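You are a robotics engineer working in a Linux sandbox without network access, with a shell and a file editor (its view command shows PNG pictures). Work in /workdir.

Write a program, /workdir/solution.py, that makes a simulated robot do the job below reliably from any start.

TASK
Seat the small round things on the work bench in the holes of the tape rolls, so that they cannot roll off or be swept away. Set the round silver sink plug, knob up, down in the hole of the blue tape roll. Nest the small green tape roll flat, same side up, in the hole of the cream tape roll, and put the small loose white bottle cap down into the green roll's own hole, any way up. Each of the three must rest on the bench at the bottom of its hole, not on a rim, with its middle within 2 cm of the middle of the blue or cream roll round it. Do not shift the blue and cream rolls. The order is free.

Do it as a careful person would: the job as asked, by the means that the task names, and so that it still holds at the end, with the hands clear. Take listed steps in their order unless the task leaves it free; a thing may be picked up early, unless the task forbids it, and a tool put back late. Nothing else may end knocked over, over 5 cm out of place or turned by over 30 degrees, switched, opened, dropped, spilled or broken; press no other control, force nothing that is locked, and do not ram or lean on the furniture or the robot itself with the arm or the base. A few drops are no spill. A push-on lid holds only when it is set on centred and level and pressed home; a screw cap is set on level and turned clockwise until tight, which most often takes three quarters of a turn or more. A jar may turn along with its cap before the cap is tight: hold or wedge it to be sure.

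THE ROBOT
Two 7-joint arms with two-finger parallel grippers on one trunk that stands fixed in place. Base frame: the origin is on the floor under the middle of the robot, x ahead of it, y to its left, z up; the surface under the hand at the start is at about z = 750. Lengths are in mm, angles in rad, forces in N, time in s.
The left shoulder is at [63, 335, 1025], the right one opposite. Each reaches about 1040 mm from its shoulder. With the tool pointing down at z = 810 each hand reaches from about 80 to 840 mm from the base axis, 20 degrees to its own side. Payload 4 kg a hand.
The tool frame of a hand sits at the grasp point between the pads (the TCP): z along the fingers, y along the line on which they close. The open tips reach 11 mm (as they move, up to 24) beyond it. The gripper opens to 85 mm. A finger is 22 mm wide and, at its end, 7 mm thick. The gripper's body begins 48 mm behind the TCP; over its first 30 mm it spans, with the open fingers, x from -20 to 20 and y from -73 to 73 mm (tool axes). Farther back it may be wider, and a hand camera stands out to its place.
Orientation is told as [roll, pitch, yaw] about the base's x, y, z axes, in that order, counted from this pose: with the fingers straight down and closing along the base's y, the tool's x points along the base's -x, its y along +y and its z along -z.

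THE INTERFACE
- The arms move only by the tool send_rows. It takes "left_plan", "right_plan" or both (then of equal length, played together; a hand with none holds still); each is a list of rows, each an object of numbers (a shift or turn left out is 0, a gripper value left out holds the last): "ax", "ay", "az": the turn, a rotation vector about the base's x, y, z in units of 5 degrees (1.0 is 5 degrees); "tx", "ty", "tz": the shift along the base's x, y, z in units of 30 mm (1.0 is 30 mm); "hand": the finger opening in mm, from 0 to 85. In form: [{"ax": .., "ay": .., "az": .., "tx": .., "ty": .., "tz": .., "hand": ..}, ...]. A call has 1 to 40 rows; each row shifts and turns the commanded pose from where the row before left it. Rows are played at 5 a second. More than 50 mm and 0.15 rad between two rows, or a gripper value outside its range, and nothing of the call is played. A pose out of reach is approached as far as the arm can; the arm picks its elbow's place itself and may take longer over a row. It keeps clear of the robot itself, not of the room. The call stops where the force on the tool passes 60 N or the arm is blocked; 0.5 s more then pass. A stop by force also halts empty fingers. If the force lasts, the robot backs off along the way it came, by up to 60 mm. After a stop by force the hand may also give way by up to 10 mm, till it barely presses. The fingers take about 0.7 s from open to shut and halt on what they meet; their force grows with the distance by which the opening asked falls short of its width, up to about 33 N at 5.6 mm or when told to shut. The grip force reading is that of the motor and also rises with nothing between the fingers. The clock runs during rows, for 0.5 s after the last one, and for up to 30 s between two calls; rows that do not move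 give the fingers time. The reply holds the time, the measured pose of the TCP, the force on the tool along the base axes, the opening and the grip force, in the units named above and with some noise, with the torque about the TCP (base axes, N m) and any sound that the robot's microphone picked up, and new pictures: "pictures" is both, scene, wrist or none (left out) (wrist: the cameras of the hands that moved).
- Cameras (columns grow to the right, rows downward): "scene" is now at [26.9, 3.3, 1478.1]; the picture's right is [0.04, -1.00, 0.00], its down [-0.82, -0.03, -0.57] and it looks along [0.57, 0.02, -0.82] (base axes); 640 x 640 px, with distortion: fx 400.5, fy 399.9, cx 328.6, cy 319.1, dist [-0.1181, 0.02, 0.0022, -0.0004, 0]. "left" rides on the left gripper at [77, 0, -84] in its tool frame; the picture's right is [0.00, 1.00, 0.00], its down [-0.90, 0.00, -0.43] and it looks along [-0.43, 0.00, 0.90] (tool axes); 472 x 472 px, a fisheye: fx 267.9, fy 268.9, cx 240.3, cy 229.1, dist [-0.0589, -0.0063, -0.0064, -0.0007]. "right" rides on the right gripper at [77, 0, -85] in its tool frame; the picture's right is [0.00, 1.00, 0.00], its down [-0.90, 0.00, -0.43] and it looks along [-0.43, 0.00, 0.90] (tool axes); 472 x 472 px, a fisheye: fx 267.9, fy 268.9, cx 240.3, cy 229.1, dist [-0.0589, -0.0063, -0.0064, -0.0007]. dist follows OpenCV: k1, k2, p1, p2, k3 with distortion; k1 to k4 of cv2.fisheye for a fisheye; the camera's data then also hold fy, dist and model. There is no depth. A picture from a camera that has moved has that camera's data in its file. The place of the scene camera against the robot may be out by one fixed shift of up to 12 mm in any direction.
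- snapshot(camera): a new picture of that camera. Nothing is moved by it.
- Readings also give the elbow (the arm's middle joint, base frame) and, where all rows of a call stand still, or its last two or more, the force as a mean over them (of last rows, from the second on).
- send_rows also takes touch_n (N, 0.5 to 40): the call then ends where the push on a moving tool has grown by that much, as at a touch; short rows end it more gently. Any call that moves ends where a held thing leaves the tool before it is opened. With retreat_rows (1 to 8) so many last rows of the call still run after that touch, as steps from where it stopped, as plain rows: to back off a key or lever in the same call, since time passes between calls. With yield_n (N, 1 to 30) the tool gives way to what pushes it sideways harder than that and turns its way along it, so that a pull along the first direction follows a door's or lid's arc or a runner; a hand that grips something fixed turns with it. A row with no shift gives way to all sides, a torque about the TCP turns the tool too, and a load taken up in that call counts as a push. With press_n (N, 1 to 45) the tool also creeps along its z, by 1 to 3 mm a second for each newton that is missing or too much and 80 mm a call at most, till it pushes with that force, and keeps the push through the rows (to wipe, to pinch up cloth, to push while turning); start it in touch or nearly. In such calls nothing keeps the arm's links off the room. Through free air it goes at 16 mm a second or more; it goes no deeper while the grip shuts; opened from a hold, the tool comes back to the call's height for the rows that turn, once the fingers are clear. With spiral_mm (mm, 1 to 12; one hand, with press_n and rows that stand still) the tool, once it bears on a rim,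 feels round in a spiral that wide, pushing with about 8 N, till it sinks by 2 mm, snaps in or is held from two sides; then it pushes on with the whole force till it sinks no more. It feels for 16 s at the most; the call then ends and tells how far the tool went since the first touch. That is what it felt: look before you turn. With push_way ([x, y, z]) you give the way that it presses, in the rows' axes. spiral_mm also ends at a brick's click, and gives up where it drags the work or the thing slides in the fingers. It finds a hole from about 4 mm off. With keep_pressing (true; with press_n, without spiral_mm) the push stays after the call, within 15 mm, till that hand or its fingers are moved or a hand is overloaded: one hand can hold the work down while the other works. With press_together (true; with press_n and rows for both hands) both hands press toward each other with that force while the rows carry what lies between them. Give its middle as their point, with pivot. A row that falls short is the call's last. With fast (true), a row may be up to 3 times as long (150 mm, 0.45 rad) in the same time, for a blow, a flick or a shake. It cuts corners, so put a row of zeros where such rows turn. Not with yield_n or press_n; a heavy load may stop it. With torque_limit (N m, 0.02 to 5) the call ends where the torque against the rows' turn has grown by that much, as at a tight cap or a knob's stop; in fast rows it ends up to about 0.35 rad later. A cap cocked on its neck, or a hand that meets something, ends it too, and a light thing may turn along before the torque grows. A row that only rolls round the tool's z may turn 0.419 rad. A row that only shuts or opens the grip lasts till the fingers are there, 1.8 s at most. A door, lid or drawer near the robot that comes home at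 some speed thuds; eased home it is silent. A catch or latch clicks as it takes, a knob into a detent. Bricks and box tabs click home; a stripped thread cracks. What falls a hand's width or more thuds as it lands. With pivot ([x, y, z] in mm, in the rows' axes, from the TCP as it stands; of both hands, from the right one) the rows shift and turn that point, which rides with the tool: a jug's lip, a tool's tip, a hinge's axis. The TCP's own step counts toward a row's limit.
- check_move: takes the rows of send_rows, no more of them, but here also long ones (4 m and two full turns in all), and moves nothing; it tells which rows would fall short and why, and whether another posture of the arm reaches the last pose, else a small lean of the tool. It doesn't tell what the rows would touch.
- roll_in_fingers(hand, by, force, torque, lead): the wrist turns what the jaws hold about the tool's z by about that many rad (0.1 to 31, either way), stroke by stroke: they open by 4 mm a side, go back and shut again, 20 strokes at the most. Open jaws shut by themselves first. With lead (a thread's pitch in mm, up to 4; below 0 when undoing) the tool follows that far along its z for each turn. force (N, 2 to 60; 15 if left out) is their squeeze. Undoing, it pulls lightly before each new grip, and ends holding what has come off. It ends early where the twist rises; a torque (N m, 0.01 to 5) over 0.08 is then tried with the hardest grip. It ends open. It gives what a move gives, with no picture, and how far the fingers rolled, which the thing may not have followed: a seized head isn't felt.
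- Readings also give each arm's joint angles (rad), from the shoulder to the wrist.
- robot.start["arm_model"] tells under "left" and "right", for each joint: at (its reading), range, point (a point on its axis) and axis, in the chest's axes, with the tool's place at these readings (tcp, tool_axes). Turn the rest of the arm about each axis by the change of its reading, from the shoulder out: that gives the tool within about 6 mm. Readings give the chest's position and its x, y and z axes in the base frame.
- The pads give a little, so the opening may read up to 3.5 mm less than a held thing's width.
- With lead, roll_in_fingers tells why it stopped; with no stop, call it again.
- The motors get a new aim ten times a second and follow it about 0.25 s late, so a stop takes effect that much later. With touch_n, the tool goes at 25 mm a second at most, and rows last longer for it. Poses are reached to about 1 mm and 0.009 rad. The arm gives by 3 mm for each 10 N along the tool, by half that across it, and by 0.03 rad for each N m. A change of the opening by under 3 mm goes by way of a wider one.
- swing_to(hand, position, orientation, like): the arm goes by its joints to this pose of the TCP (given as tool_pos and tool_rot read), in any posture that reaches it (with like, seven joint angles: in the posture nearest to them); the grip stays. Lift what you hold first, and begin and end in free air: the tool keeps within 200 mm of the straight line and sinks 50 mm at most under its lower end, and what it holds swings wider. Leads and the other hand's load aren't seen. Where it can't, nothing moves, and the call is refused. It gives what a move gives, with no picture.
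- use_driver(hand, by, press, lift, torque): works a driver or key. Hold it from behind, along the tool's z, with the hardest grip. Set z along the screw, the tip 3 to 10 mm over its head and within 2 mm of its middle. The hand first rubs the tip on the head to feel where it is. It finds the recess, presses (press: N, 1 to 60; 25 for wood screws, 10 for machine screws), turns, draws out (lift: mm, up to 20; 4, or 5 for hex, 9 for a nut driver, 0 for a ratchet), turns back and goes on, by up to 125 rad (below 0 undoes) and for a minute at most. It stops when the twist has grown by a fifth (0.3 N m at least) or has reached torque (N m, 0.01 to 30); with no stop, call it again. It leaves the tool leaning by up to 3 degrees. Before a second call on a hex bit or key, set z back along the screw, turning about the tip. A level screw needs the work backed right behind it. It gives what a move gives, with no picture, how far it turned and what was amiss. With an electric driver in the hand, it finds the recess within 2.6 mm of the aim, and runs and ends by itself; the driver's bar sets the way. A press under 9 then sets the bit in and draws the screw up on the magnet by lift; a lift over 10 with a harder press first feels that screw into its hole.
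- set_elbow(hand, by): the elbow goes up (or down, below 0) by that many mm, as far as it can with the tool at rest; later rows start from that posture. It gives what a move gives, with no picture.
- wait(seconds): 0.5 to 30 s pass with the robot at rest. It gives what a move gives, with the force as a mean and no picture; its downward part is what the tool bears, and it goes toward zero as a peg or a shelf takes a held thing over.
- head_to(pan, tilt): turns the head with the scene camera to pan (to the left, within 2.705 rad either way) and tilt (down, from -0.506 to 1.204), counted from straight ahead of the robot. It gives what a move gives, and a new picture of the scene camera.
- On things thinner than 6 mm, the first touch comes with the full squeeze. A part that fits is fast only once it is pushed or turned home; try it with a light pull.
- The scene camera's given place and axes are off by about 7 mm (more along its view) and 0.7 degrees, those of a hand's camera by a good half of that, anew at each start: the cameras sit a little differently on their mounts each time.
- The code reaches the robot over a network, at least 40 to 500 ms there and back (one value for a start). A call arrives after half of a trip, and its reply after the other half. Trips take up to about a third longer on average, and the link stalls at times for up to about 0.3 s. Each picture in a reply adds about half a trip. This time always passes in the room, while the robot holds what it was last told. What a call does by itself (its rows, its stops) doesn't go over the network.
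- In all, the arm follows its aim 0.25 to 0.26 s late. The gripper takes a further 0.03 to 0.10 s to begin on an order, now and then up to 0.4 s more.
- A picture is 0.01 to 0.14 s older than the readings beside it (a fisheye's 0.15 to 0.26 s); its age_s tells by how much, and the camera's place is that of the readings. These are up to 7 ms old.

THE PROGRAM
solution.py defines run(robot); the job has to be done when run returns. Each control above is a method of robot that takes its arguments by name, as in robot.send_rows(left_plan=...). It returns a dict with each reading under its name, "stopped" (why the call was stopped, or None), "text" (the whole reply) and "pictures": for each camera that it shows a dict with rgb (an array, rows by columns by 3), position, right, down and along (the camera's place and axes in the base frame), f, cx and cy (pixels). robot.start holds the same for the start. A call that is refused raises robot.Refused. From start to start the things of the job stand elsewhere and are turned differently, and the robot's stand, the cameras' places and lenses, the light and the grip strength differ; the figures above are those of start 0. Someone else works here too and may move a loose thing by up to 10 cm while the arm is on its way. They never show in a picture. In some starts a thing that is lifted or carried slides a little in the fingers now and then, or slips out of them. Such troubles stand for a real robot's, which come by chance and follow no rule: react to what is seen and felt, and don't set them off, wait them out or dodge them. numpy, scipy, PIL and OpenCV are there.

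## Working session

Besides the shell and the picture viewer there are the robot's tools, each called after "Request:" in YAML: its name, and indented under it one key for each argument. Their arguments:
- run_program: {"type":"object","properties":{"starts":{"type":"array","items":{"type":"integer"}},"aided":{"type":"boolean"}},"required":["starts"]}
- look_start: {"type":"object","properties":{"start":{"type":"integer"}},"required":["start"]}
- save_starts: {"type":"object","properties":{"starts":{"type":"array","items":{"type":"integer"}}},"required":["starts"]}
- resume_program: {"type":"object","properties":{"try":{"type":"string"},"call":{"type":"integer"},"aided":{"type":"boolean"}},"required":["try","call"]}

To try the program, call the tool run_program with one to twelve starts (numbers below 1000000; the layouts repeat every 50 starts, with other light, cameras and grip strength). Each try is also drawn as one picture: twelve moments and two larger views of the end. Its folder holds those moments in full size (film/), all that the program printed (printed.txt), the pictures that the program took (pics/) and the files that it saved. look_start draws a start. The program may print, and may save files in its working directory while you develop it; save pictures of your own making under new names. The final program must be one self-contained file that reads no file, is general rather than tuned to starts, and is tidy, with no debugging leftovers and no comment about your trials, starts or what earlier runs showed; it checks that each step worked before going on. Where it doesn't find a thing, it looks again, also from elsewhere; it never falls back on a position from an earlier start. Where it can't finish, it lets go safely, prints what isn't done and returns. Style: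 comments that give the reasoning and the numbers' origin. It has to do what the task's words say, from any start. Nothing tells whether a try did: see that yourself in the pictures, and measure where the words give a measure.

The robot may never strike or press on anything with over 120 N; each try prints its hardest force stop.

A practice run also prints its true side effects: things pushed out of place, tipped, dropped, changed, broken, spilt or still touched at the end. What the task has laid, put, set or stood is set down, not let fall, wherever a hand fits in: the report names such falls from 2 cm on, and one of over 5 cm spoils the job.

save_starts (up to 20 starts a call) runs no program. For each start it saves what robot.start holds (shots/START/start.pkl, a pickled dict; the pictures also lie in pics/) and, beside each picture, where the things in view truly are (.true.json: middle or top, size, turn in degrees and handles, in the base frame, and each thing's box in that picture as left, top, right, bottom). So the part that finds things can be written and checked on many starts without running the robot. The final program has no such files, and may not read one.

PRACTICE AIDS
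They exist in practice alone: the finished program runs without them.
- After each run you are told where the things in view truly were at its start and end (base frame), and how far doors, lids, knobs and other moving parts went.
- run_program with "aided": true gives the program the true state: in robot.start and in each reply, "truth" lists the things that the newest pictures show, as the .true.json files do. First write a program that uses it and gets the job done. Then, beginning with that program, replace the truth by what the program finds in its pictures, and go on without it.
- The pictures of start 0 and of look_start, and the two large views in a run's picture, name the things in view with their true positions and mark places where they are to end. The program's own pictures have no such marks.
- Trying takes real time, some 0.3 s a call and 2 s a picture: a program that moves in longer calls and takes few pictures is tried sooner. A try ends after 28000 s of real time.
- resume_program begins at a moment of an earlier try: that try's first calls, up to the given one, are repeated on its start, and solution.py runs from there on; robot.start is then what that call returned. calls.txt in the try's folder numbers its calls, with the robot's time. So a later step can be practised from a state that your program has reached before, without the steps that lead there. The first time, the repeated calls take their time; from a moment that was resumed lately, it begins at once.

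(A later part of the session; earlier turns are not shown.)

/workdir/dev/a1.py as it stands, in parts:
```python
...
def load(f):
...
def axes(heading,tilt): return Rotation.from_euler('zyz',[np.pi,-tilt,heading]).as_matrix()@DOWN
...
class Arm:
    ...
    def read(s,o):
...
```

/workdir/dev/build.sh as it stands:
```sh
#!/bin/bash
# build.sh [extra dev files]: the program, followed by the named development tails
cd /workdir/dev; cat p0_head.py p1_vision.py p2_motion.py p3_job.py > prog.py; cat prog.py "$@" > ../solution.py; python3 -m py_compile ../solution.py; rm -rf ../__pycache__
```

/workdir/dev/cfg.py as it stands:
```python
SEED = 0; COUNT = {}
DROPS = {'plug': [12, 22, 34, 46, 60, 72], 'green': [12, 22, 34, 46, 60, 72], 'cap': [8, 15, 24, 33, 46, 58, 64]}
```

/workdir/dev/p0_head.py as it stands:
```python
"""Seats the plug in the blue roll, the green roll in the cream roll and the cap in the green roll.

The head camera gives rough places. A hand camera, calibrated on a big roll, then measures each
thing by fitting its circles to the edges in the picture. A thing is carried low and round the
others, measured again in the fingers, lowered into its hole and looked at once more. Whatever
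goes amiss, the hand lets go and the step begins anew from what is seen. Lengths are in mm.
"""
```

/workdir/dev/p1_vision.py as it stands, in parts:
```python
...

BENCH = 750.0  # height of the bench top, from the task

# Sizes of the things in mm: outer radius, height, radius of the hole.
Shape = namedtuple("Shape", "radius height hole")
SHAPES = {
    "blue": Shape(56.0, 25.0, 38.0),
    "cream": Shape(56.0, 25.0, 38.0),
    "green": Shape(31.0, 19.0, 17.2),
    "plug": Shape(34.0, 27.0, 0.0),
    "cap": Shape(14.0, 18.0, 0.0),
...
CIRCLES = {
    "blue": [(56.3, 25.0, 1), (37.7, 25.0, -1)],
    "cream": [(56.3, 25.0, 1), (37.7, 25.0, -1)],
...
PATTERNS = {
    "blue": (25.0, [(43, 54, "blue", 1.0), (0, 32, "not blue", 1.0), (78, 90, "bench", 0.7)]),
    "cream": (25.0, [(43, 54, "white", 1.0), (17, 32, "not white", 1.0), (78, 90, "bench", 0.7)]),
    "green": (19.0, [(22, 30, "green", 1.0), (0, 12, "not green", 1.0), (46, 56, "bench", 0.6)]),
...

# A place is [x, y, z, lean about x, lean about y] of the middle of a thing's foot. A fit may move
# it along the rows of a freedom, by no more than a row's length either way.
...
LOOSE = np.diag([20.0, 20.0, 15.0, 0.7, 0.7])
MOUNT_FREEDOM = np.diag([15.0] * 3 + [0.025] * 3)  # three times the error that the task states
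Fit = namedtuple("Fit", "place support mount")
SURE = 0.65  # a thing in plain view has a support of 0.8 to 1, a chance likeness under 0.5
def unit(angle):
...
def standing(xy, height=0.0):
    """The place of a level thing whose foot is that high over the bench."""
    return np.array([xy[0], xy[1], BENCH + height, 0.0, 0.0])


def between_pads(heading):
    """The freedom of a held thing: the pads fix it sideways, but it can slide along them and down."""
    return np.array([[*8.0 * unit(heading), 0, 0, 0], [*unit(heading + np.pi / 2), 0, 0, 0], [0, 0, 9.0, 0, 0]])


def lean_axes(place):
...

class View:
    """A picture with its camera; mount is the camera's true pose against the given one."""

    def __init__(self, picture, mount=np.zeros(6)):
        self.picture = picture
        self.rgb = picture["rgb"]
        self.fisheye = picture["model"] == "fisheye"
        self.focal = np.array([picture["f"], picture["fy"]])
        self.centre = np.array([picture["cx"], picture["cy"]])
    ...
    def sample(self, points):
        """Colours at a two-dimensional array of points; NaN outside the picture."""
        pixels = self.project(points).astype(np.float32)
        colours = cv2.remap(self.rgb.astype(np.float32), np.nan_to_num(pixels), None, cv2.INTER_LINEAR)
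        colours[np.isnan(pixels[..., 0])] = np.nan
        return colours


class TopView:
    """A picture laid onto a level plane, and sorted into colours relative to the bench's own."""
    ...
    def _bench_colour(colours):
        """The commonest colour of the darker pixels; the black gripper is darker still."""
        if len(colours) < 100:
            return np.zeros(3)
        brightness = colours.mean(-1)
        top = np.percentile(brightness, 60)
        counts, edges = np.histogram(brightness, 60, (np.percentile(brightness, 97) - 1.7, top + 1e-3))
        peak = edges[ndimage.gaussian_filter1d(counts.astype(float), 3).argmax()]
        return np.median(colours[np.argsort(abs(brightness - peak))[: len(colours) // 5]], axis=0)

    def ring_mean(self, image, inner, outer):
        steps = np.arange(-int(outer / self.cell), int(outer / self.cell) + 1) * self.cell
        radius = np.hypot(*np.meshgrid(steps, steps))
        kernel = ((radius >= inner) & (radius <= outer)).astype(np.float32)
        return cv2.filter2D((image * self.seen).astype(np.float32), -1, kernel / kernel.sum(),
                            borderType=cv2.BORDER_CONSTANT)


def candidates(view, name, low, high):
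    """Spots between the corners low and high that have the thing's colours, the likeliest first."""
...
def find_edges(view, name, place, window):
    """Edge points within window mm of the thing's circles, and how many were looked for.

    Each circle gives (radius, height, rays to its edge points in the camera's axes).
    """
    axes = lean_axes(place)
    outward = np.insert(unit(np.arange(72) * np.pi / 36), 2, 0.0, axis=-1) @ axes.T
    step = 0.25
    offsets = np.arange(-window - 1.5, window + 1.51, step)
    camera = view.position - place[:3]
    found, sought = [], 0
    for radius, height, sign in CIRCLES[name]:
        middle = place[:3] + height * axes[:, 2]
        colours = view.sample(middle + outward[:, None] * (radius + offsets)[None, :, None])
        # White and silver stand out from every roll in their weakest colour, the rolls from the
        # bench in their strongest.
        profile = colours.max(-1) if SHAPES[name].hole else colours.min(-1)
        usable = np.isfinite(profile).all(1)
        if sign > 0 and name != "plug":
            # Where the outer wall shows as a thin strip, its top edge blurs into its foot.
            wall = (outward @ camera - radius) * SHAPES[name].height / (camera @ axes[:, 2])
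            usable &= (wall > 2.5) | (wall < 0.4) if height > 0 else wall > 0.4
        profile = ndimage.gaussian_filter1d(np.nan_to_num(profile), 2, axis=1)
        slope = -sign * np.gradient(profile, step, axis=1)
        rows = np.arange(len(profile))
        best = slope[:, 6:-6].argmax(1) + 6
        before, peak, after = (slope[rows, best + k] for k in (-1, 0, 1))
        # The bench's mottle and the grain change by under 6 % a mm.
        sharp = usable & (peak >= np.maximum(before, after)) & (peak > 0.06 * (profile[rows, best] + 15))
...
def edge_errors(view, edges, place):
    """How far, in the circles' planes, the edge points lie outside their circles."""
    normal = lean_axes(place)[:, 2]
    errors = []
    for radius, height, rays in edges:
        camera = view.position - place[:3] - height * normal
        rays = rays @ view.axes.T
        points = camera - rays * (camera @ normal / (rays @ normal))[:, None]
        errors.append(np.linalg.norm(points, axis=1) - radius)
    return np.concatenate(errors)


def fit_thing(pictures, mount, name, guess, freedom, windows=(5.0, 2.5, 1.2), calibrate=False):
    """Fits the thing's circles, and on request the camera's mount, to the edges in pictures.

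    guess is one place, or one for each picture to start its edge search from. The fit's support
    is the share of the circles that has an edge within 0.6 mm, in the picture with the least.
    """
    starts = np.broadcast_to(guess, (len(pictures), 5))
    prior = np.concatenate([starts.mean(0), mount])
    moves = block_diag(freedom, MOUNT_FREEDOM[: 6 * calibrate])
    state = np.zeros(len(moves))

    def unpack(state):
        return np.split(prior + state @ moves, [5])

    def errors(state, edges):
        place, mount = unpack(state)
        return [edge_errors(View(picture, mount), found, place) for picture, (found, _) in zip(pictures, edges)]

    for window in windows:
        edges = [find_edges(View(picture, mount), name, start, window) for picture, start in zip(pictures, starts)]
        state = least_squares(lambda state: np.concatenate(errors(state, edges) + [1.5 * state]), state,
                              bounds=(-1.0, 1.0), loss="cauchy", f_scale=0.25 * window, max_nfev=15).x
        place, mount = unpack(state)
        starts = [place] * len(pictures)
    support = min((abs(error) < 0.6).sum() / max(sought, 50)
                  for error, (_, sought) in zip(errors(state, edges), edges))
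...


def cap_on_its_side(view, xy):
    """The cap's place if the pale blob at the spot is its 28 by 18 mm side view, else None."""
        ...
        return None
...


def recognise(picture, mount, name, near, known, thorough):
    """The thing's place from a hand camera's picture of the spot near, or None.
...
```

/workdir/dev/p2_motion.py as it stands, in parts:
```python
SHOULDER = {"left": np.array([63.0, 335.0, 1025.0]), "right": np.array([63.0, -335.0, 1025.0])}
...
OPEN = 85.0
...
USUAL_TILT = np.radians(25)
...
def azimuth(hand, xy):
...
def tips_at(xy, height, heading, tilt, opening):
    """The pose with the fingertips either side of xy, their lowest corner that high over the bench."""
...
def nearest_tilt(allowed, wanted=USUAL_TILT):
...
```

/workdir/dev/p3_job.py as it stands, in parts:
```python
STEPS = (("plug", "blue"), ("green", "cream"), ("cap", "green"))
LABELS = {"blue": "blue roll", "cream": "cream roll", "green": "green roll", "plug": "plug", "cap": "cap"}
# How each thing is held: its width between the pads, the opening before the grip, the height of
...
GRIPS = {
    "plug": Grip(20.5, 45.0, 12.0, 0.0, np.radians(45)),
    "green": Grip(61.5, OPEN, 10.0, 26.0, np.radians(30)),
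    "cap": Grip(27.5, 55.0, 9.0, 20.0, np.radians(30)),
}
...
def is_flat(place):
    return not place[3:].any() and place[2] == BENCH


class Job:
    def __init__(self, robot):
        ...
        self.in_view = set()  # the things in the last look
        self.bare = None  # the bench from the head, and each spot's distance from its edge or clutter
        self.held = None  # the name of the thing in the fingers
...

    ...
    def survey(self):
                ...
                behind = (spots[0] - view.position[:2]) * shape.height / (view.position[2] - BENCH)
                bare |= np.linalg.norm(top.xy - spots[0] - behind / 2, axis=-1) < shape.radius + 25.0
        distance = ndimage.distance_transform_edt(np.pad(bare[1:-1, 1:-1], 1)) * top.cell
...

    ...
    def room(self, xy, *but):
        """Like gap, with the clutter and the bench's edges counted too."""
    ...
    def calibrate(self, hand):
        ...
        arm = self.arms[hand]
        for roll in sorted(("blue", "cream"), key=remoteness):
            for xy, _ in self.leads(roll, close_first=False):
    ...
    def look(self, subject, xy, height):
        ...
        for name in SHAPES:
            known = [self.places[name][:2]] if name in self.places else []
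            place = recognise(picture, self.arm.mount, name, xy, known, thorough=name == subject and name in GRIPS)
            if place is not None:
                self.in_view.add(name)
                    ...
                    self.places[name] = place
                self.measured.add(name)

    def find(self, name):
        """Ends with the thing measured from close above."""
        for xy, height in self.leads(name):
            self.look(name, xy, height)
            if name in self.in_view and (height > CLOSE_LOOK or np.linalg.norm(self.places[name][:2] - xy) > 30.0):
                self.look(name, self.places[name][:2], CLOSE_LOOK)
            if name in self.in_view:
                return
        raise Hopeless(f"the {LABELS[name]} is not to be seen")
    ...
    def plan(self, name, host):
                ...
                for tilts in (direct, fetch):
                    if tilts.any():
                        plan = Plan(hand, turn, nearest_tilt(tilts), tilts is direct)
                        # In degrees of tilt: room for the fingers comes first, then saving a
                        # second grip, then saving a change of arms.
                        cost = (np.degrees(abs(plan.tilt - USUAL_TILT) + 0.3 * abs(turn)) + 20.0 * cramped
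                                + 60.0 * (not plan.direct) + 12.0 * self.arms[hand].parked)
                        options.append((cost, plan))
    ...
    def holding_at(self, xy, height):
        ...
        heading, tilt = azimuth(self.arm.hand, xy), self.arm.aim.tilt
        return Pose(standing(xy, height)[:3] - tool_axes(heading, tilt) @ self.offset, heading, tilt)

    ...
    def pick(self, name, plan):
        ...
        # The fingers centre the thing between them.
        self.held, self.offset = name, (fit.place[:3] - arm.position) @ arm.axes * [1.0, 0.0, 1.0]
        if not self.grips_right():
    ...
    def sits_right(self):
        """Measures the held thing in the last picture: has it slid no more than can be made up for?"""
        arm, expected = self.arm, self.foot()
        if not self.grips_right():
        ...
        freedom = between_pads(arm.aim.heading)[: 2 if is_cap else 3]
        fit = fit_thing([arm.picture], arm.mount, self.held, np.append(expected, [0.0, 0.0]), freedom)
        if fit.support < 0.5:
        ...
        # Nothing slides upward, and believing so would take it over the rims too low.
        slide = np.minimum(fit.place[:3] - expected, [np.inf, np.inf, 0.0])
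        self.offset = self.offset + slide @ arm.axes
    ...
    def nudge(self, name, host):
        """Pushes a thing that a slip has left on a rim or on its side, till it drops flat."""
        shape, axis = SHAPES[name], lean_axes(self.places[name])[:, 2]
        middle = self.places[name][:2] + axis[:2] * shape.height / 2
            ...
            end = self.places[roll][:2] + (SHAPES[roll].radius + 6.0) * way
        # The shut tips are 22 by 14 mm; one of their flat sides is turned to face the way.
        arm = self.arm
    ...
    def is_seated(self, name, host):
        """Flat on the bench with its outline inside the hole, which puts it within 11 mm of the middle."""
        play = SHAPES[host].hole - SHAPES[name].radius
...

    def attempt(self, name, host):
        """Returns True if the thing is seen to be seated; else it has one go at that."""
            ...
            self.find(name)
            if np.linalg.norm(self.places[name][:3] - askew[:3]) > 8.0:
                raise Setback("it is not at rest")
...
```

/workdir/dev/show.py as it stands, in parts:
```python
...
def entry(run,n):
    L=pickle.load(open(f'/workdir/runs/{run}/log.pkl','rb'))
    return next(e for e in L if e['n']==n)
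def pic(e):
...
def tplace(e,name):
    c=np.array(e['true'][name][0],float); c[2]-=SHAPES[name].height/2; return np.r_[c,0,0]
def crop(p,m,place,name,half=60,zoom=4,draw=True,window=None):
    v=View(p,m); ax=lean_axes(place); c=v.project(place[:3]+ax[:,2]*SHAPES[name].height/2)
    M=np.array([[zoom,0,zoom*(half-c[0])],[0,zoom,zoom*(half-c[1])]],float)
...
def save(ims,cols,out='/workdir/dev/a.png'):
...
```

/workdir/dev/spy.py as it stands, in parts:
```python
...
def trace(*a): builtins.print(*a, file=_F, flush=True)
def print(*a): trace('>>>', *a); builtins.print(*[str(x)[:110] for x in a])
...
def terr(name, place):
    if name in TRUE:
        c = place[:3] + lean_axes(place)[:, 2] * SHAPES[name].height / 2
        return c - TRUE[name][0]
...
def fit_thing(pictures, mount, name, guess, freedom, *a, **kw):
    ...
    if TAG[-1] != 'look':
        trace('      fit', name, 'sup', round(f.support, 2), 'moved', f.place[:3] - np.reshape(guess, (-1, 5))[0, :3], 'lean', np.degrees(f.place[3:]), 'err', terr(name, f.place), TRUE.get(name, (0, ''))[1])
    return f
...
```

```bash
cd /workdir/dev; grep -E '^ *[0-9]+ +[0-9.]+ r' ../runs/011_start6/trace.txt | sed -E 's/ +/ /g; s/ w [0-9.]+ [0-9.]+//' | cut -c1-100 | head -32; python3 - <<'E'
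import pickle,glob,re,numpy as np
s=pickle.load(open('/workdir/shots/6/start.pkl','rb'))
print(np.round(s['arm_model']['right']['range'],2).tolist()); print(np.round(s['arm_model']['left']['range'],2).tolist())
for d in sorted(glob.glob('/workdir/runs/008_*')+glob.glob('/workdir/runs/01[01]_*')):
    Q={'l':[],'r':[]}
    for l in open(d+'/trace.txt'):
        m=re.match(r'\s*\d+\s+[\d.]+ ([lr]) .* q \[(.*?)\]',l)
        if m: Q[m.group(1)].append(np.array(m.group(2).split(),float))
    print(d[-11:],*[f"{h}: q3 {q[:,2].min()}..{q[:,2].max()} q5 {q[:,4].min()}..{q[:,4].max()} q6 {q[:,5].min()} q7 {abs(q[:,6]).max()}" for h,q in ((h,np.array(q)) for h,q in Q.items()) if len(q)>3])
E
```

```text
 2 14.0 r head_view n28 [ 450.4 -518.8 1079.6] q [-0.9 0.3 -0.6 1.4 0.2 1.5 -0.2] 
 4 20.0 r calibrate n15 [464.7 -88.1 924.4] q [ 0. 0.4 -0.7 2.1 0.6 0.4 -0.6] 
 5 22.9 r calibrate n11 [450. -42.1 825.3] q [ 1. 0.7 0.2 1.9 0.6 0.6 -1.8] 
 6 26.1 r calibrate n11 [449.6 -88.3 804.4] q [ 0.8 0.6 0.3 2.2 1.2 -0.2 -1.2] 
 7 29.0 r calibrate n11 [ 489.8 -110.8 825. ] q [ 0.4 0.7 0.3 1.9 2.2 -0.8 -1. ] 
 8 32.7 r look n15 [ 653.9 -302.2 923.8] q [ 0.6 0.6 0.9 1.7 2.3 -0.7 -2.4] 
 9 35.1 r look n6 [ 637. -303.4 822.7] q [ 0.5 0.7 0.6 1.9 2. -0.4 -2.1] 
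 10 38.5 r look n11 [811.1 -12.7 922.8] q [ 0.6 1.1 0.8 0.6 2.3 -1.2 -2.9] 
 11 41.0 r look n6 [803.2 -14.5 825.3] q [ 0.6 1.2 0.8 0.8 2.3 -0.9 -2.8] 
 12 43.1 r pick n4 [839.6 -0.4 822.3] q [ 0.6 1.3 0.8 0.5 2.3 -1. -2.9] 
 13 45.4 r pick n8 [839. -0.5 788. ] q [ 0.6 1.3 0.8 0.5 2.2 -1. -2.9] 
 14 46.2 r pick n1 [838.8 -2.3 788.6] q [ 0.6 1.3 0.8 0.5 2.2 -1. -2.9] 
 15 47.9 r pick n1 [838.8 -2.4 788.8] q [ 0.6 1.3 0.8 0.5 2.2 -1. -2.9] 
 16 50.8 r carry n19 [684.7 -29.8 804.3] q [ 0.8 0.9 0.6 1.4 2.1 -0.6 -2.4] stopped in row 12 (right
 17 51.8 r clear_hand n1 [683.8 -26.4 804.6] q [ 0.8 0.9 0.6 1.4 2.1 -0.6 -2.4] 
 18 53.0 r clear_hand n3 [684.6 -26.6 836.1] q [ 0.8 0.9 0.7 1.4 2.2 -0.6 -2.4] 
 19 55.6 r look n10 [ 639. -301.9 823.5] q [ 0.5 0.7 0.6 1.8 2. -0.5 -2.1] 
 20 58.9 r look n9 [648.2 -44.9 825.3] q [ 0.8 0.9 0.7 1.6 2.1 -0.6 -2.4] 
 21 61.6 r look n5 [704.2 -8.8 824.6] q [ 0.8 1. 0.7 1.3 2.2 -0.7 -2.5] 
 22 63.9 r pick n4 [740. 8.1 824.2] q [ 0.8 1.1 0.8 1.1 2.2 -0.8 -2.6] 
 23 66.2 r pick n8 [739.8 9.8 787.9] q [ 0.8 1.1 0.7 1.1 2.2 -0.7 -2.6] 
 24 67.0 r pick n1 [742.1 7.6 788. ] q [ 0.8 1.1 0.7 1.1 2.2 -0.7 -2.6] 
 25 68.8 r pick n1 [742.1 7.6 788.7] q [ 0.8 1.1 0.7 1.1 2.2 -0.7 -2.6] 
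 26 72.2 r carry n14 [ 670.2 -178.6 803.5] q [ 0.6 0.8 0.6 1.7 2. -0.5 -2.2] 
 27 74.9 r carry n10 [ 677.9 -297. 830. ] q [ 0.5 0.8 0.7 1.7 2. -0.6 -2.2] 
 28 76.0 r INJECT n2 [ 707.9 -311.4 830.1] q [ 0.4 0.9 0.7 1.6 2.1 -0.6 -2.3] 
 29 77.0 r INJECT n1 [ 707.8 -311.4 830.1] q [ 0.4 0.9 0.7 1.6 2.1 -0.6 -2.3] 
 30 78.0 r INJECT n1 [ 707.8 -311.3 830.1] q [ 0.4 0.9 0.7 1.6 2.1 -0.6 -2.3] 
 31 79.6 r INJECT n5 [ 677.9 -297. 829.8] q [ 0.5 0.8 0.7 1.7 2. -0.5 -2.2] 
 32 80.7 r clear_hand n1 [ 677.8 -297. 829.6] q [ 0.5 0.8 0.7 1.7 2. -0.5 -2.2] 
 33 82.1 r look n4 [ 638.5 -299.6 823.8] q [ 0.5 0.7 0.6 1.8 2. -0.5 -2.1] 
 34 84.8 r look n4 [ 639.5 -296.4 824. ] q [ 0.5 0.7 0.6 1.8 2. -0.5 -2.1] 
[[-3.05, 3.05], [-2.2, 2.2], [-3.05, 3.05], [0.03, 2.53], [-3.05, 3.05], [-2.04, 2.04], [-3.05, 3.05]]
[[-3.05, 3.05], [-2.2, 2.2], [-3.05, 3.05], [0.03, 2.53], [-3.05, 3.05], [-2.04, 2.04], [-3.05, 3.05]]
/008_start1 l: q3 -1.1..0.7 q5 -0.1..0.7 q6 0.0 q7 1.2
008_start11 l: q3 -1.0..0.4 q5 -0.0..0.6 q6 0.2 q7 1.4 r: q3 -1.1..0.6 q5 0.0..0.8 q6 -0.3 q7 1.3
/008_start3 l: q3 -0.9..0.9 q5 -0.3..0.3 q6 -0.1 q7 1.1
/008_start8 l: q3 -0.9..0.6 q5 -0.2..0.5 q6 0.2 q7 1.2
/010_start0 l: q3 -0.7..0.9 q5 -0.4..0.2 q6 -0.1 q7 1.2
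010_start10 l: q3 -0.4..0.8 q5 -0.4..-0.1 q6 0.2 q7 1.3
010_start12 l: q3 -0.9..0.6 q5 -0.2..0.5 q6 -0.5 q7 1.2
010_start16 l: q3 -1.0..0.9 q5 -0.3..0.6 q6 -0.1 q7 1.0
010_start17 l: q3 -0.7..1.1 q5 -0.6..0.0 q6 0.0 q7 1.3
/010_start2 l: q3 -1.1..0.4 q5 -0.1..0.7 q6 0.2 q7 1.5
/010_start5 l: q3 -0.8..1.1 q5 -0.6..0.3 q6 -0.4 q7 1.1
010_start53 l: q3 -0.8..1.0 q5 -0.4..0.2 q6 -0.1 q7 1.1
/011_start1 l: q3 -1.1..0.7 q5 -0.1..0.7 q6 -0.0 q7 1.2
011_start13 l: q3 -0.9..0.5 q5 -0.2..0.5 q6 0.3 q7 1.3 r: q3 -1.2..0.4 q5 0.1..0.9 q6 -0.0 q7 1.5
011_start14 l: q3 -0.7..0.8 q5 -0.4..0.2 q6 0.2 q7 1.1 r: q3 -1.2..0.6 q5 0.0..1.1 q6 -0.1 q7 1.4
/011_start4 l: q3 -0.9..1.0 q5 -0.5..0.5 q6 -0.1 q7 0.9 r: q3 -1.1..0.6 q5 -0.1..0.8 q6 -0.1 q7 1.3
/011_start6 l: q3 -0.7..1.2 q5 -0.7..0.1 q6 0.1 q7 1.2 r: q3 -0.7..1.8 q5 0.2..2.3 q6 -1.8 q7 3.1
/011_start9 l: q3 -0.9..1.3 q5 -0.9..0.4 q6 -0.1 q7 1.0 r: q3 -1.1..0.6 q5 -0.1..1.0 q6 0.2 q7 1.5
```

```bash
cd /workdir/dev; cat > v2.py <<'E'
from show import *
ims=[]
for run,n in (('011_start9',35),('011_start6',59),('011_start1',22),('011_start9',36)):
    e=entry(run,n); p,m=pic(e); ims.append(crop(p,m,tplace(e,'plug'),'plug',half=64,zoom=3,draw=False,window=2.5))
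save(ims,4)
import pickle
s=pickle.load(open('/workdir/shots/6/start.pkl','rb')); P=np.array(s['arm_model']['left']['point']); A=np.array(s['arm_model']['left']['axis']); print(np.round(P)); print(np.round(A,2))
E
python3 v2.py
```

```text
[[  60.  330. -128.]
 [  61.  335.    0.]
 [ 130.  324.  198.]
 [ 194.  301.  398.]
 [ 359.  178.  362.]
 [ 444.  118.  344.]
 [ 444.  118.  176.]]
[[ 0.    0.   -1.  ]
 [ 0.25  0.97  0.  ]
 [ 0.32 -0.08  0.94]
 [ 0.55  0.83 -0.11]
 [ 0.81 -0.56 -0.17]
 [ 0.57  0.82  0.  ]
 [ 0.    0.   -1.  ]]
```

View /workdir/dev/a.png

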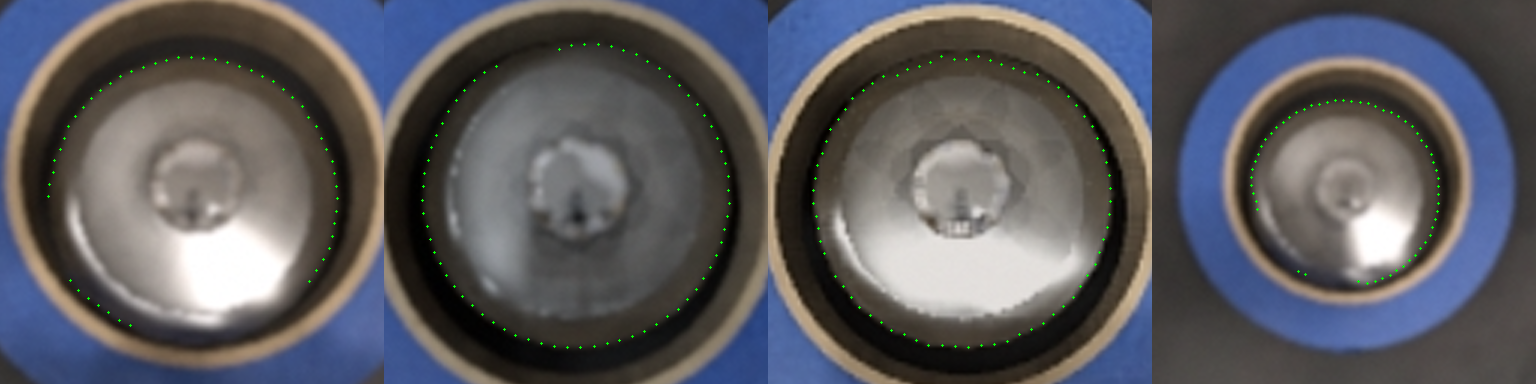

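```bash
cd /workdir/dev; mkdir -p old; cp p?_*.py old/; python3 - <<'E'
p='p1_vision.py'; s=open(p).read()
def rep(a,b,cnt=1):
    global s
    assert s.count(a)>=1,a
    s=s.replace(a,b)
def between(a,b,new):
    global s
    i=s.index(a); j=s.index(b,i) if b else len(s)
    s=s[:i]+new+s[j:]
rep('''BENCH = 750.0  # height of the bench top, from the task
''','''BENCH = 750.0  # height of the bench top, from the task
RIM = 25.0  # height of the two big rolls
BIG_ROLLS = ("blue", "cream")
''')
rep('Shape(56.0, 25.0, 38.0)','Shape(56.0, RIM, 38.0)')
rep('[(56.3, 25.0, 1), (37.7, 25.0, -1)]','[(56.3, RIM, 1), (37.7, RIM, -1)]')
rep('"blue": (25.0, [','"blue": (RIM, ['); rep('"cream": (25.0, [','"cream": (RIM, [')
between('# A place is [x, y, z','MOUNT_FREEDOM','''# A place is [x, y, z] of the middle of a level thing's foot. A fit may move it along the rows of
# a freedom, by no more than a row's length either way.
ON_BENCH = np.array([[15.0, 0.0, 0.0], [0.0, 15.0, 0.0]])
''')
rep('''    """The place of a level thing whose foot is that high over the bench."""
    return np.array([xy[0], xy[1], BENCH + height, 0.0, 0.0])
''','''    """The place of a thing whose foot is that high over the bench."""
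    return np.array([xy[0], xy[1], BENCH + height])
''')
between('    return np.array([[*8.0 * unit(heading)','class View','''    return np.array([[*8.0 * unit(heading), 0.0], [*unit(heading + np.pi / 2), 0.0], [0.0, 0.0, 9.0]])


''')
rep('''        counts, edges = np.histogram(brightness, 60, (np.percentile(brightness, 97) - 1.7, top + 1e-3))
''','''        counts, edges = np.histogram(brightness, 60, (min(np.percentile(brightness, 97) - 1.7, top - 0.1), top))
''')
rep('''    def ring_mean(self''','''    def distance(self, xy):
        return np.linalg.norm(self.xy - xy[:2], axis=-1)

    def ring_mean(self''')
rep('''    axes = lean_axes(place)
    outward = np.insert(unit(np.arange(72) * np.pi / 36), 2, 0.0, axis=-1) @ axes.T
''','''    outward = np.insert(unit(np.arange(72) * np.pi / 36), 2, 0.0, axis=-1)
''')
rep('camera = view.position - place[:3]\n','camera = view.position - place\n')
rep('middle = place[:3] + height * axes[:, 2]','middle = place + [0.0, 0.0, height]')
rep('/ (camera @ axes[:, 2])','/ camera[2]')
between('    normal = lean_axes(place)[:, 2]','        errors.append(','''    errors = []
    for radius, height, rays in edges:
        camera = view.position - place - [0.0, 0.0, height]
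        rays = rays @ view.axes.T
        points = camera - rays * camera[2] / rays[:, 2:]
''')
rep('(len(pictures), 5))','(len(pictures), 3))'); rep('moves, [5])','moves, [3])')
between('def cap_on_its_side',None,'''def recognise(picture, mount, name, near, known):
    """The thing's place if a hand camera's picture of the spot near shows it flat on the bench.

    Colours and the known spots only give guesses; the circles' edges decide. The known spots are
    also tried with narrow windows: in its hole the plug's bevel mirrors the dark wall, which makes
    a false edge 5 mm inside the true one.
    """
    spots = [*candidates(View(picture, mount), name, near - 300.0, near + 300.0), *known]
    fits = [fit_thing([picture], mount, name, standing(xy), ON_BENCH) for xy in spots]
    fits += [fit_thing([picture], mount, name, standing(xy), ON_BENCH, (2.0, 2.0, 1.2)) for xy in known]
    best = max(fits, key=lambda fit: fit.support, default=None)
    return best.place if best and best.support > SURE else None


def recognise_askew(view, name, near, others):
    """Finds by its colour alone what a slip has left on a big roll, or the cap on its side.

    Returns the middle and, for the cap on its side, the way of its axis; or None.
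    """
    radius = SHAPES[name].radius
    top = TopView(view, near - 250.0, near + 250.0, RIM, 1.0)
    shows = top.share["green" if name == "green" else "pale"] > 0.5
    for other in others.keys() & ({"cream", "plug", "cap"} if name != "green" else set()):
        # Other pale things are blanked out, from their tops to where their feet show on this level.
        place, shape = others[other], SHAPES[other]
        foot = place + (view.position - place) * RIM / (view.position[2] - BENCH)
        covered = np.minimum(top.distance(place), top.distance(foot)) < shape.radius + 3.0
        shows &= ~covered | (top.distance(place) < shape.hole - 3.0)
    shows = ndimage.binary_opening(shows, iterations=2)
    for xy in candidates(view, name, near - 250.0, near + 250.0) if name == "cap" else ():
        points = top.xy[shows & (top.distance(xy) < 26.0)].astype(np.float32)
        if len(points) > 300:
            middle, sides, degrees = cv2.minAreaRect(points)
            if 15.0 < min(sides) < 0.85 * max(sides) < 27.0 and len(points) > 0.85 * np.prod(sides):
                return np.array(middle), unit(np.radians(degrees + 90.0 * (sides[1] < sides[0])))
    for roll in others.keys() & {*BIG_ROLLS}:
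        cover = top.ring_mean(shows, 0.0, radius) * (top.distance(others[roll]) < SHAPES[roll].radius + radius)
        # Even on the cream rim, which hides most of it, a quarter of the cap stands out.
        if cover.max() > 0.15:
            peak = top.xy.reshape(-1, 2)[cover.argmax()]
            return top.xy[shows & (top.distance(peak) < 1.6 * radius)].mean(0), None
    return None
''')
open(p,'w').write(s)

p='p2_motion.py'; s=open(p).read()
rep('''            if tilts.any():
                pose = tips_at(spot, height, azimuth(self.hand, spot) + turn, nearest_tilt(tilts), OPEN)
''','''            if tilts.any():
                # The wrist may flip where the fingers tilt as much as the forearm, which is steep
                # near the shoulder. By the arm model, this keeps them 0.2 rad short of that.
                wanted = np.interp(np.linalg.norm(spot - SHOULDER[self.hand][:2]), [330.0, 620.0], [0.0, USUAL_TILT])
                pose = tips_at(spot, height, azimuth(self.hand, spot) + turn, nearest_tilt(tilts, wanted), OPEN)
''')
open(p,'w').write(s)

p='p3_job.py'; s=open(p).read()
rep('return not place[3:].any() and place[2] == BENCH','return place[2] == BENCH')
rep('''        self.bare = None  #''','''        self.axis = None  # the way of the cap's axis, if the last look showed it on its side
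        self.bare = None  #''')
rep('np.linalg.norm(top.xy - spots[0] - behind / 2, axis=-1) <','top.distance(spots[0] + behind / 2) <')
rep('sorted(("blue", "cream"), key=remoteness)','sorted(BIG_ROLLS, key=remoteness)')
between('''            known = [self.places[name][:2]] if name''','''            if place is not None:''','''            # Inside a hole a thing has not its usual surroundings, so the holes are tried as well.
            known = [self.places[other][:2] for other in self.places.keys() & {name, *HOLES.get(name, ())}]
            place = recognise(picture, self.arm.mount, name, xy, known)
''')
rep('''                self.measured.add(name)

    def find''','''                self.measured.add(name)
        if subject in GRIPS and subject not in self.in_view:
            others = {name: self.places[name] for name in self.measured - {subject}}
            askew = recognise_askew(View(picture, self.arm.mount), subject, xy, others)
            if askew:
                self.in_view.add(subject)
                self.measured.add(subject)
                self.places[subject], self.axis = standing(askew[0], RIM), askew[1]

    def find''')
rep('''LABELS =''','''HOLES = {"plug": BIG_ROLLS, "green": BIG_ROLLS, "cap": ("green",)}  # where a thing fits in
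LABELS =''')
rep('standing(xy, height)[:3] -','standing(xy, height) -')
rep('(fit.place[:3] - arm.position)','(fit.place - arm.position)')
rep('np.append(expected, [0.0, 0.0])','expected')
rep('fit.place[:3] - expected','fit.place - expected')
rep('np.linalg.norm(self.places[name][:3] - askew[:3])','np.linalg.norm(self.places[name] - askew)')
between('''        shape, axis = SHAPES[name], lean_axes''','''        # The shut tips are 22 by 14''','''        radius, middle, hole = SHAPES[name].radius, self.places[name][:2], self.places[host][:2]
        roll = min((self.places[roll][:2] for roll in self.places.keys() & {*BIG_ROLLS}),
                   key=lambda roll: np.linalg.norm(roll - middle))
        out = np.linalg.norm(middle - roll)
        # The tips pass 2 mm over the rim, and start clear of a thing that is misjudged by 12 mm.
        heights, clear = (RIM + 2.0, RIM + 2.0), radius + 12.0
        if self.axis is not None and out > 56.0:
            # Brushed forward and upward, the cap tips over its far edge after 11 mm.
            way = max(self.axis, -self.axis, key=lambda way: self.room(middle + 30.0 * way, name))
            start, end, heights = middle - 14.0 * way, middle + 8.0 * way, (10.0, 28.0)
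        elif out < (60.0 if name == "cap" else 45.0) and np.linalg.norm(hole - roll) < 20.0:
            way = (hole - middle) / np.linalg.norm(hole - middle)
            start, end = middle - clear * way, hole - (SHAPES[host].hole + radius) / 2 * way
        else:
            # From 56 mm out it leans on the roll's outside, and pushing it in would shift the roll.
            way = (middle - roll) / out
            start, end = middle - clear * way, roll + 62.0 * way
''')
between('''        """Flat on the bench with its outline''','''    def attempt''','''        """Its outline is inside the hole, which puts it within 11 mm of the big roll's middle.

        Plug and cap cannot stay on a rim with their middles that far in; the green roll could.
        """
        play = SHAPES[host].hole - SHAPES[name].radius
        return (name in self.in_view and (is_flat(self.places[name]) or name != "green")
                and np.linalg.norm(self.places[name][:2] - self.places[host][:2]) < play + 2.0)

''')
open(p,'w').write(s)

p='spy.py'; s=open(p).read()
rep('c = place[:3] + lean_axes(place)[:, 2] * SHAPES[name].height / 2','c = place + [0, 0, SHAPES[name].height / 2]')
rep("np.reshape(guess, (-1, 5))[0, :3], 'lean', np.degrees(f.place[3:]),","np.reshape(guess, (-1, 3))[0],")
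open(p,'w').write(s)
p='show.py'; s=open(p).read()
rep('return np.r_[c,0,0]','return c'); rep('ax=lean_axes(place)','ax=np.eye(3)')
open(p,'w').write(s)
E
./build.sh spy.py inject.py cfg.py
cat > t_askew.py <<'E'
from show import *
import glob,collections,time
rng=np.random.default_rng(0)
for d in sorted(sum((glob.glob('/workdir/runs/'+g) for g in sys.argv[1:]),[])):
    L=pickle.load(open(d+'/log.pkl','rb')); out=collections.defaultdict(list)
    blue=None
    for e in L:
        if e['tag']!='look': continue
        p,m=pic(e); v=View(p,m); near=p['position'][:2]
        others={n:tplace(e,n) for n,(c,t) in e['true'].items() if t<2 and c[2]<=(763 if n=='plug' else 759)}
        flat=set(others)
        for r in e['rolls']:
            col=v.sample(np.array([[[*(r+47*unit(a)),775] for a in np.arange(12)*.52]]))[0]
            if np.isfinite(col).any(): c=np.nanmedian(col,0); others['blue' if c[2]>1.25*c[0] else 'cream']=standing(r)
        for name,(c,t) in e['true'].items():
            if c[2]<700: continue
            dist=np.linalg.norm(near-c[:2]); inroll=any(np.linalg.norm(r-c[:2])<12 for r in e['rolls'])
            if name in flat and not (inroll and dist<50 and name=='plug') and dist<330: continue
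            if name not in flat and dist>120: continue
            if dist>=330 and rng.random()>0.3: continue
            known=[others[o][:2] for o in HOLES[name] if o in others]
            f=recognise(p,m,name,near,known)
            a=recognise_askew(v,name,near,{k:x for k,x in others.items() if k!=name})
            key=(name,'absent') if dist>=330 else (name,c[2],t,round(min(np.linalg.norm(r-c[:2]) for r in e['rolls'])))
            s=('F' if f is not None else '')+('-' if a is None else f"{np.linalg.norm(a[0]-c[:2]):.0f}/{min(np.linalg.norm(r-a[0]) for r in e['rolls']):.0f}{'' if a[1] is None else 'L'}")
            if dist>=330 and s!='-': s+='#%d'%e['n']
            out[key].append(s)
    print(d[-11:]); [print('  ',k,' '.join(v[:9]) if k[1]!='absent' else (len(v),[x for x in v if x!='-'])) for k,v in out.items()]
E
time python3 t_askew.py '011_*'
```

```text
/011_start1
   ('green', 'absent') (2, [])
   ('cap', 'absent') (1, ['219/81#8'])
   ('plug', 763.0, 0, 3) F5/3 F3/1
   ('cap', 759.0, 180, 135) F- F-
   ('cap', 759.0, 180, 2) F4/6 F3/5
011_start13
   ('green', 'absent') (7, [])
   ('plug', 781.0, 37, 69) 91/100 91/100 12/58 13/56 13/56 13/56 13/56 134/89 13/56
   ('green', 784.0, 0, 34) 3/37 3/37 2/33 1/33
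   ('cap', 764.0, 90, 2) 1/2 77/76 330/73 1/2L
011_start14
   ('green', 'absent') (6, [])
   ('plug', 782.0, 41, 9) 15/24 14/23 12/22 13/22 14/23
   ('plug', 763.0, 0, 1) F3/2 F5/6 F6/7
   ('plug', 'absent') (4, [])
   ('cap', 'absent') (2, [])
   ('green', 772.0, 27, 83) 5/78 5/78 4/79 3/80 3/80
   ('cap', 778.0, 0, 11) 2/13 2/13 1/12
   ('cap', 766.0, 129, 7) 2/9 2/8 223/40 3/10 2/9 2/10 3/10 3/10 223/40
/011_start4
   ('plug', 783.0, 45, 67) 9/58 9/58 10/57 11/56 11/56 11/56 15/51
   ('green', 'absent') (2, [])
   ('green', 773.0, 29, 79) 5/74 5/74 3/76 3/76
/011_start6
   ('plug', 'absent') (6, ['240/116#9', '390/96#85'])
   ('plug', 788.0, 0, 31) 3/34 2/33 3/34 3/34 3/34 3/34 3/34
   ('green', 'absent') (5, [])
   ('plug', 763.0, 0, 3) F5/6 F7/8 F4/4 F6/7 F9/9 F2/2
   ('cap', 'absent') (2, [])
   ('green', 784.0, 0, 47) 6/53 6/53 1/47 2/47
/011_start9
   ('plug', 783.0, 42, 9) 15/25 15/25 10/20 15/24 15/24
   ('plug', 763.0, 0, 3) F3/1 3/6 2/4
   ('plug', 'absent') (4, [])
   ('cap', 'absent') (1, [])
   ('cap', 778.0, 17, 25) 227/36 227/37 228/37 228/37 -
real	1m4.333s
user	1m3.107s
sys	0m1.287s
```

```bash
cd /workdir/dev; python3 - <<'E'
p='p1_vision.py'; s=open(p).read()
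i=s.index('    for roll in others.keys() & {*BIG_ROLLS}:')
s=s[:i]+'''    by_roll = np.zeros_like(shows)
    for roll in others.keys() & {*BIG_ROLLS}:
        if np.linalg.norm(others[roll][:2] - near) < 160.0:
            by_roll |= top.distance(others[roll]) < SHAPES[roll].radius + 0.8 * radius
    # Cloths and the tray are pale too, but they go on beyond the thing's outline.
    cover = by_roll * (top.ring_mean(shows, 0.0, radius) - 3.0 * top.ring_mean(shows, 1.5 * radius, 1.8 * radius))
    if cover.max() < 0.2:  # even on the cream rim, which hides most of it, a quarter of the cap shows
        return None
    peak = top.xy.reshape(-1, 2)[cover.argmax()]
    return top.xy[shows & (top.distance(peak) < 1.5 * radius)].mean(0), None
'''
open(p,'w').write(s)
E
./build.sh spy.py inject.py cfg.py; python3 t_askew.py '011_*'
```

```text
/011_start1
   ('green', 'absent') (2, [])
   ('cap', 'absent') (1, [])
   ('plug', 763.0, 0, 3) F5/3 F3/1
   ('cap', 759.0, 180, 135) F- F-
   ('cap', 759.0, 180, 2) F4/6 F3/5
011_start13
   ('green', 'absent') (7, [])
   ('plug', 781.0, 37, 69) 151/85 150/84 12/58 13/56 13/56 13/56 13/56 12/57 13/56
   ('green', 784.0, 0, 34) 3/37 3/37 2/33 1/33
   ('cap', 764.0, 90, 2) 1/2 1/2 1/3 1/2L
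011_start14
   ('green', 'absent') (6, [])
   ('plug', 782.0, 41, 9) 15/24 14/23 11/20 12/21 14/23
   ('plug', 763.0, 0, 1) F3/2 F5/6 F6/7
   ('plug', 'absent') (4, [])
   ('cap', 'absent') (2, [])
   ('green', 772.0, 27, 83) 5/78 5/78 4/79 3/80 3/80
   ('cap', 778.0, 0, 11) 2/13 2/13 1/12
   ('cap', 766.0, 129, 7) 2/9 2/8 2/9 3/10 2/9 2/10 3/10 3/10 4/11
/011_start4
   ('plug', 783.0, 45, 67) 9/58 9/58 10/57 11/56 11/56 11/56 228/90
   ('green', 'absent') (2, [])
   ('green', 773.0, 29, 79) 5/74 5/74 3/76 3/76
/011_start6
   ('plug', 'absent') (6, [])
   ('plug', 788.0, 0, 31) 3/34 2/33 3/34 3/34 3/34 3/34 3/34
   ('green', 'absent') (5, [])
   ('plug', 763.0, 0, 3) F5/6 F7/8 F4/4 F6/7 F8/9 F2/2
   ('cap', 'absent') (2, [])
   ('green', 784.0, 0, 47) 6/53 6/53 1/47 2/47
/011_start9
   ('plug', 783.0, 42, 9) 15/25 15/25 7/16 15/24 15/24
   ('plug', 763.0, 0, 3) F3/1 249/86 2/4
   ('plug', 'absent') (4, [])
   ('cap', 'absent') (1, [])
   ('cap', 778.0, 17, 25) 2/23 2/23 2/23 3/22 -
```

```bash
cd /workdir/dev; cat > v3.py <<'E'
from show import *
ims=[]
for run,ns in (('011_start13',(43,44,45,46,47,48,49,50,51,52,53,54)),('011_start9',(35,36))):
  L=pickle.load(open(f'/workdir/runs/{run}/log.pkl','rb'))
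  for e in L:
    if e['tag']!='look' or e['n'] not in ns: continue
    p,m=pic(e); v=View(p,m); near=p['position'][:2]; c=e['true']['plug'][0]
    if np.linalg.norm(near-c[:2])>120: continue
    top=TopView(v,near-250,near+250,RIM,1.0)
    im=np.nan_to_num(v.sample(np.insert(top.xy,2,775,axis=-1))).astype(np.uint8)[::-1,::-1,::-1].copy()
    im[(top.share['pale']>0.5)[::-1,::-1],2]=255; cv2.putText(im,str(e['n']),(5,20),0,.7,(0,255,255),2); ims.append(im[:500,:500])
print(len(ims)); save([ims[0],ims[2],ims[-1]],3)
E
python3 v3.py
```

```text
6
```

View /workdir/dev/a.png

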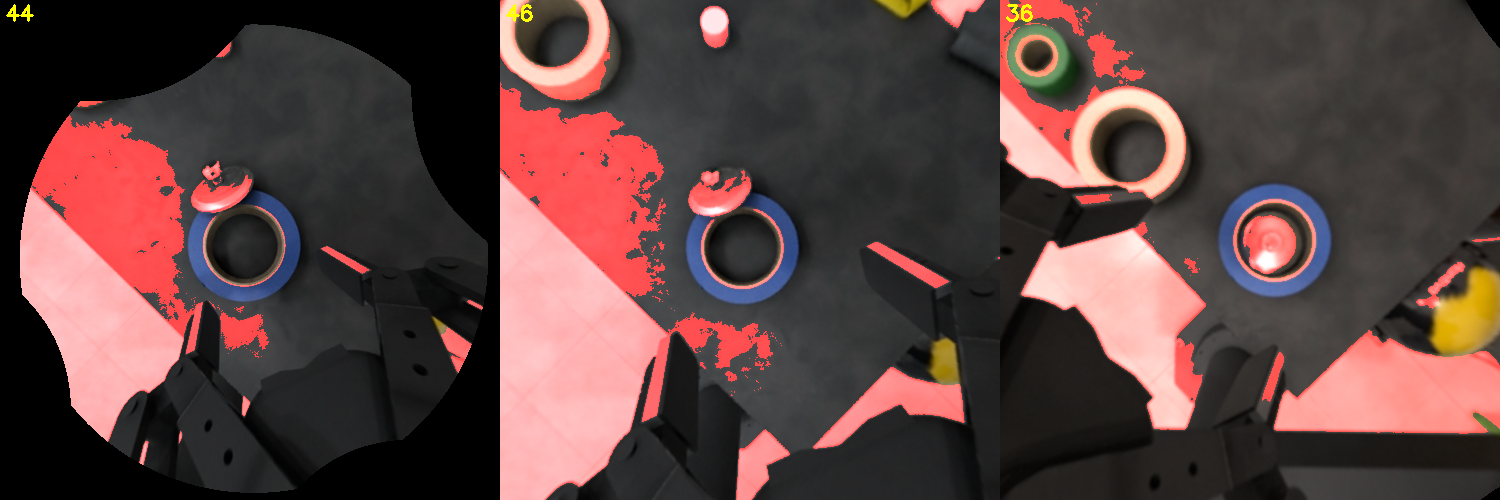

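```bash
cd /workdir/dev; python3 - <<'E'
p='p1_vision.py'; s=open(p).read()
i=s.index('def recognise_askew')
s=s[:i]+'''def recognise_askew(view, name, near, others):
    """Finds by its colour alone what a slip has left on a big roll, or the cap on its side.

    Returns the middle and, for the cap on its side, the way of its axis; or None.
    """
    radius = SHAPES[name].radius
    top = TopView(view, near - 250.0, near + 250.0, RIM, 1.0)
    shows = top.share[{"plug": "pale", "green": "green", "cap": "white"}[name]] > 0.5
    for other in others.keys() & ({"cream", "plug", "cap"} if name != "green" else set()):
        # Other pale things are blanked out, from their tops to where their feet show on this level.
        place, shape = others[other], SHAPES[other]
        foot = place + (view.position - place) * RIM / (view.position[2] - BENCH)
        covered = np.minimum(top.distance(place), top.distance(foot)) < shape.radius + 3.0
        shows &= ~covered | (top.distance(place) < shape.hole - 3.0)
    shows = ndimage.binary_opening(shows, iterations=int(radius / 8))  # drops the rolls' cores and the pads
    for xy in candidates(view, name, near - 250.0, near + 250.0) if name == "cap" else ():
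        points = top.xy[shows & (top.distance(xy) < 26.0)].astype(np.float32)
        if len(points) > 300:
            middle, sides, degrees = cv2.minAreaRect(points)
            if 15.0 < min(sides) < 0.85 * max(sides) < 27.0 and len(points) > 0.85 * np.prod(sides):
                return np.array(middle), unit(np.radians(degrees + 90.0 * (sides[1] < sides[0])))
    # Sheen on the bench is as pale as the plug, so that must overlap the roll itself to count.
    zone = 54.0 if name == "plug" else 66.0
    on_roll = np.any([shows & (top.distance(others[roll]) < zone) for roll in others.keys() & {*BIG_ROLLS}], axis=0)
    cover = top.ring_mean(on_roll, 0.0, radius)
    if cover.max() < 0.08:
        return None
    middle = top.xy.reshape(-1, 2)[cover.argmax()]
    for _ in range(3):
        middle = top.xy[shows & (top.distance(middle) < 1.5 * radius)].mean(0)
    return middle, None
'''
open(p,'w').write(s)
E
./build.sh spy.py inject.py cfg.py; python3 t_askew.py '011_*'
```

```text
/011_start1
   ('green', 'absent') (2, [])
   ('cap', 'absent') (1, ['330/38#8'])
   ('plug', 763.0, 0, 3) F7/4 F4/2
   ('cap', 759.0, 180, 135) F- F-
   ('cap', 759.0, 180, 2) F5/7 F4/6
011_start13
   ('green', 'absent') (7, [])
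   ('plug', 781.0, 37, 69) 27/66 27/66 13/57 13/56 13/56 13/56 13/56 11/57 13/56
   ('green', 784.0, 0, 34) 3/37 3/37 2/33 1/33
   ('cap', 764.0, 90, 2) 1/2 1/2 1/3 1/2L
011_start14
   ('green', 'absent') (6, [])
   ('plug', 782.0, 41, 9) 15/24 15/24 14/23 15/24 15/24
   ('plug', 763.0, 0, 1) F5/4 F6/6 F7/8
   ('plug', 'absent') (4, [])
   ('cap', 'absent') (2, [])
   ('green', 772.0, 27, 83) 5/78 5/78 4/79 3/80 3/80
   ('cap', 778.0, 0, 11) 2/13 2/13 1/12
   ('cap', 766.0, 129, 7) 3/10 3/10 3/9 3/10 2/9 3/10 2/9 2/9 6/12
/011_start4
   ('plug', 783.0, 45, 67) 11/56 11/56 10/57 11/56 11/56 11/56 15/52
   ('green', 'absent') (2, [])
   ('green', 773.0, 29, 79) 5/73 5/74 3/76 3/76
/011_start6
   ('plug', 'absent') (6, [])
   ('plug', 788.0, 0, 31) 3/34 2/33 3/34 3/34 3/34 3/34 3/34
   ('green', 'absent') (5, [])
   ('plug', 763.0, 0, 3) F8/9 F9/9 F5/4 F9/10 F9/10 F3/2
   ('cap', 'absent') (2, [])
   ('green', 784.0, 0, 47) 6/53 6/53 1/47 2/47
/011_start9
   ('plug', 783.0, 42, 9) 16/25 16/25 13/23 15/24 15/24
   ('plug', 763.0, 0, 3) F3/1 4/7 2/5
   ('plug', 'absent') (4, [])
   ('cap', 'absent') (1, [])
   ('cap', 778.0, 17, 25) 2/24 2/23 2/24 3/23 -
```

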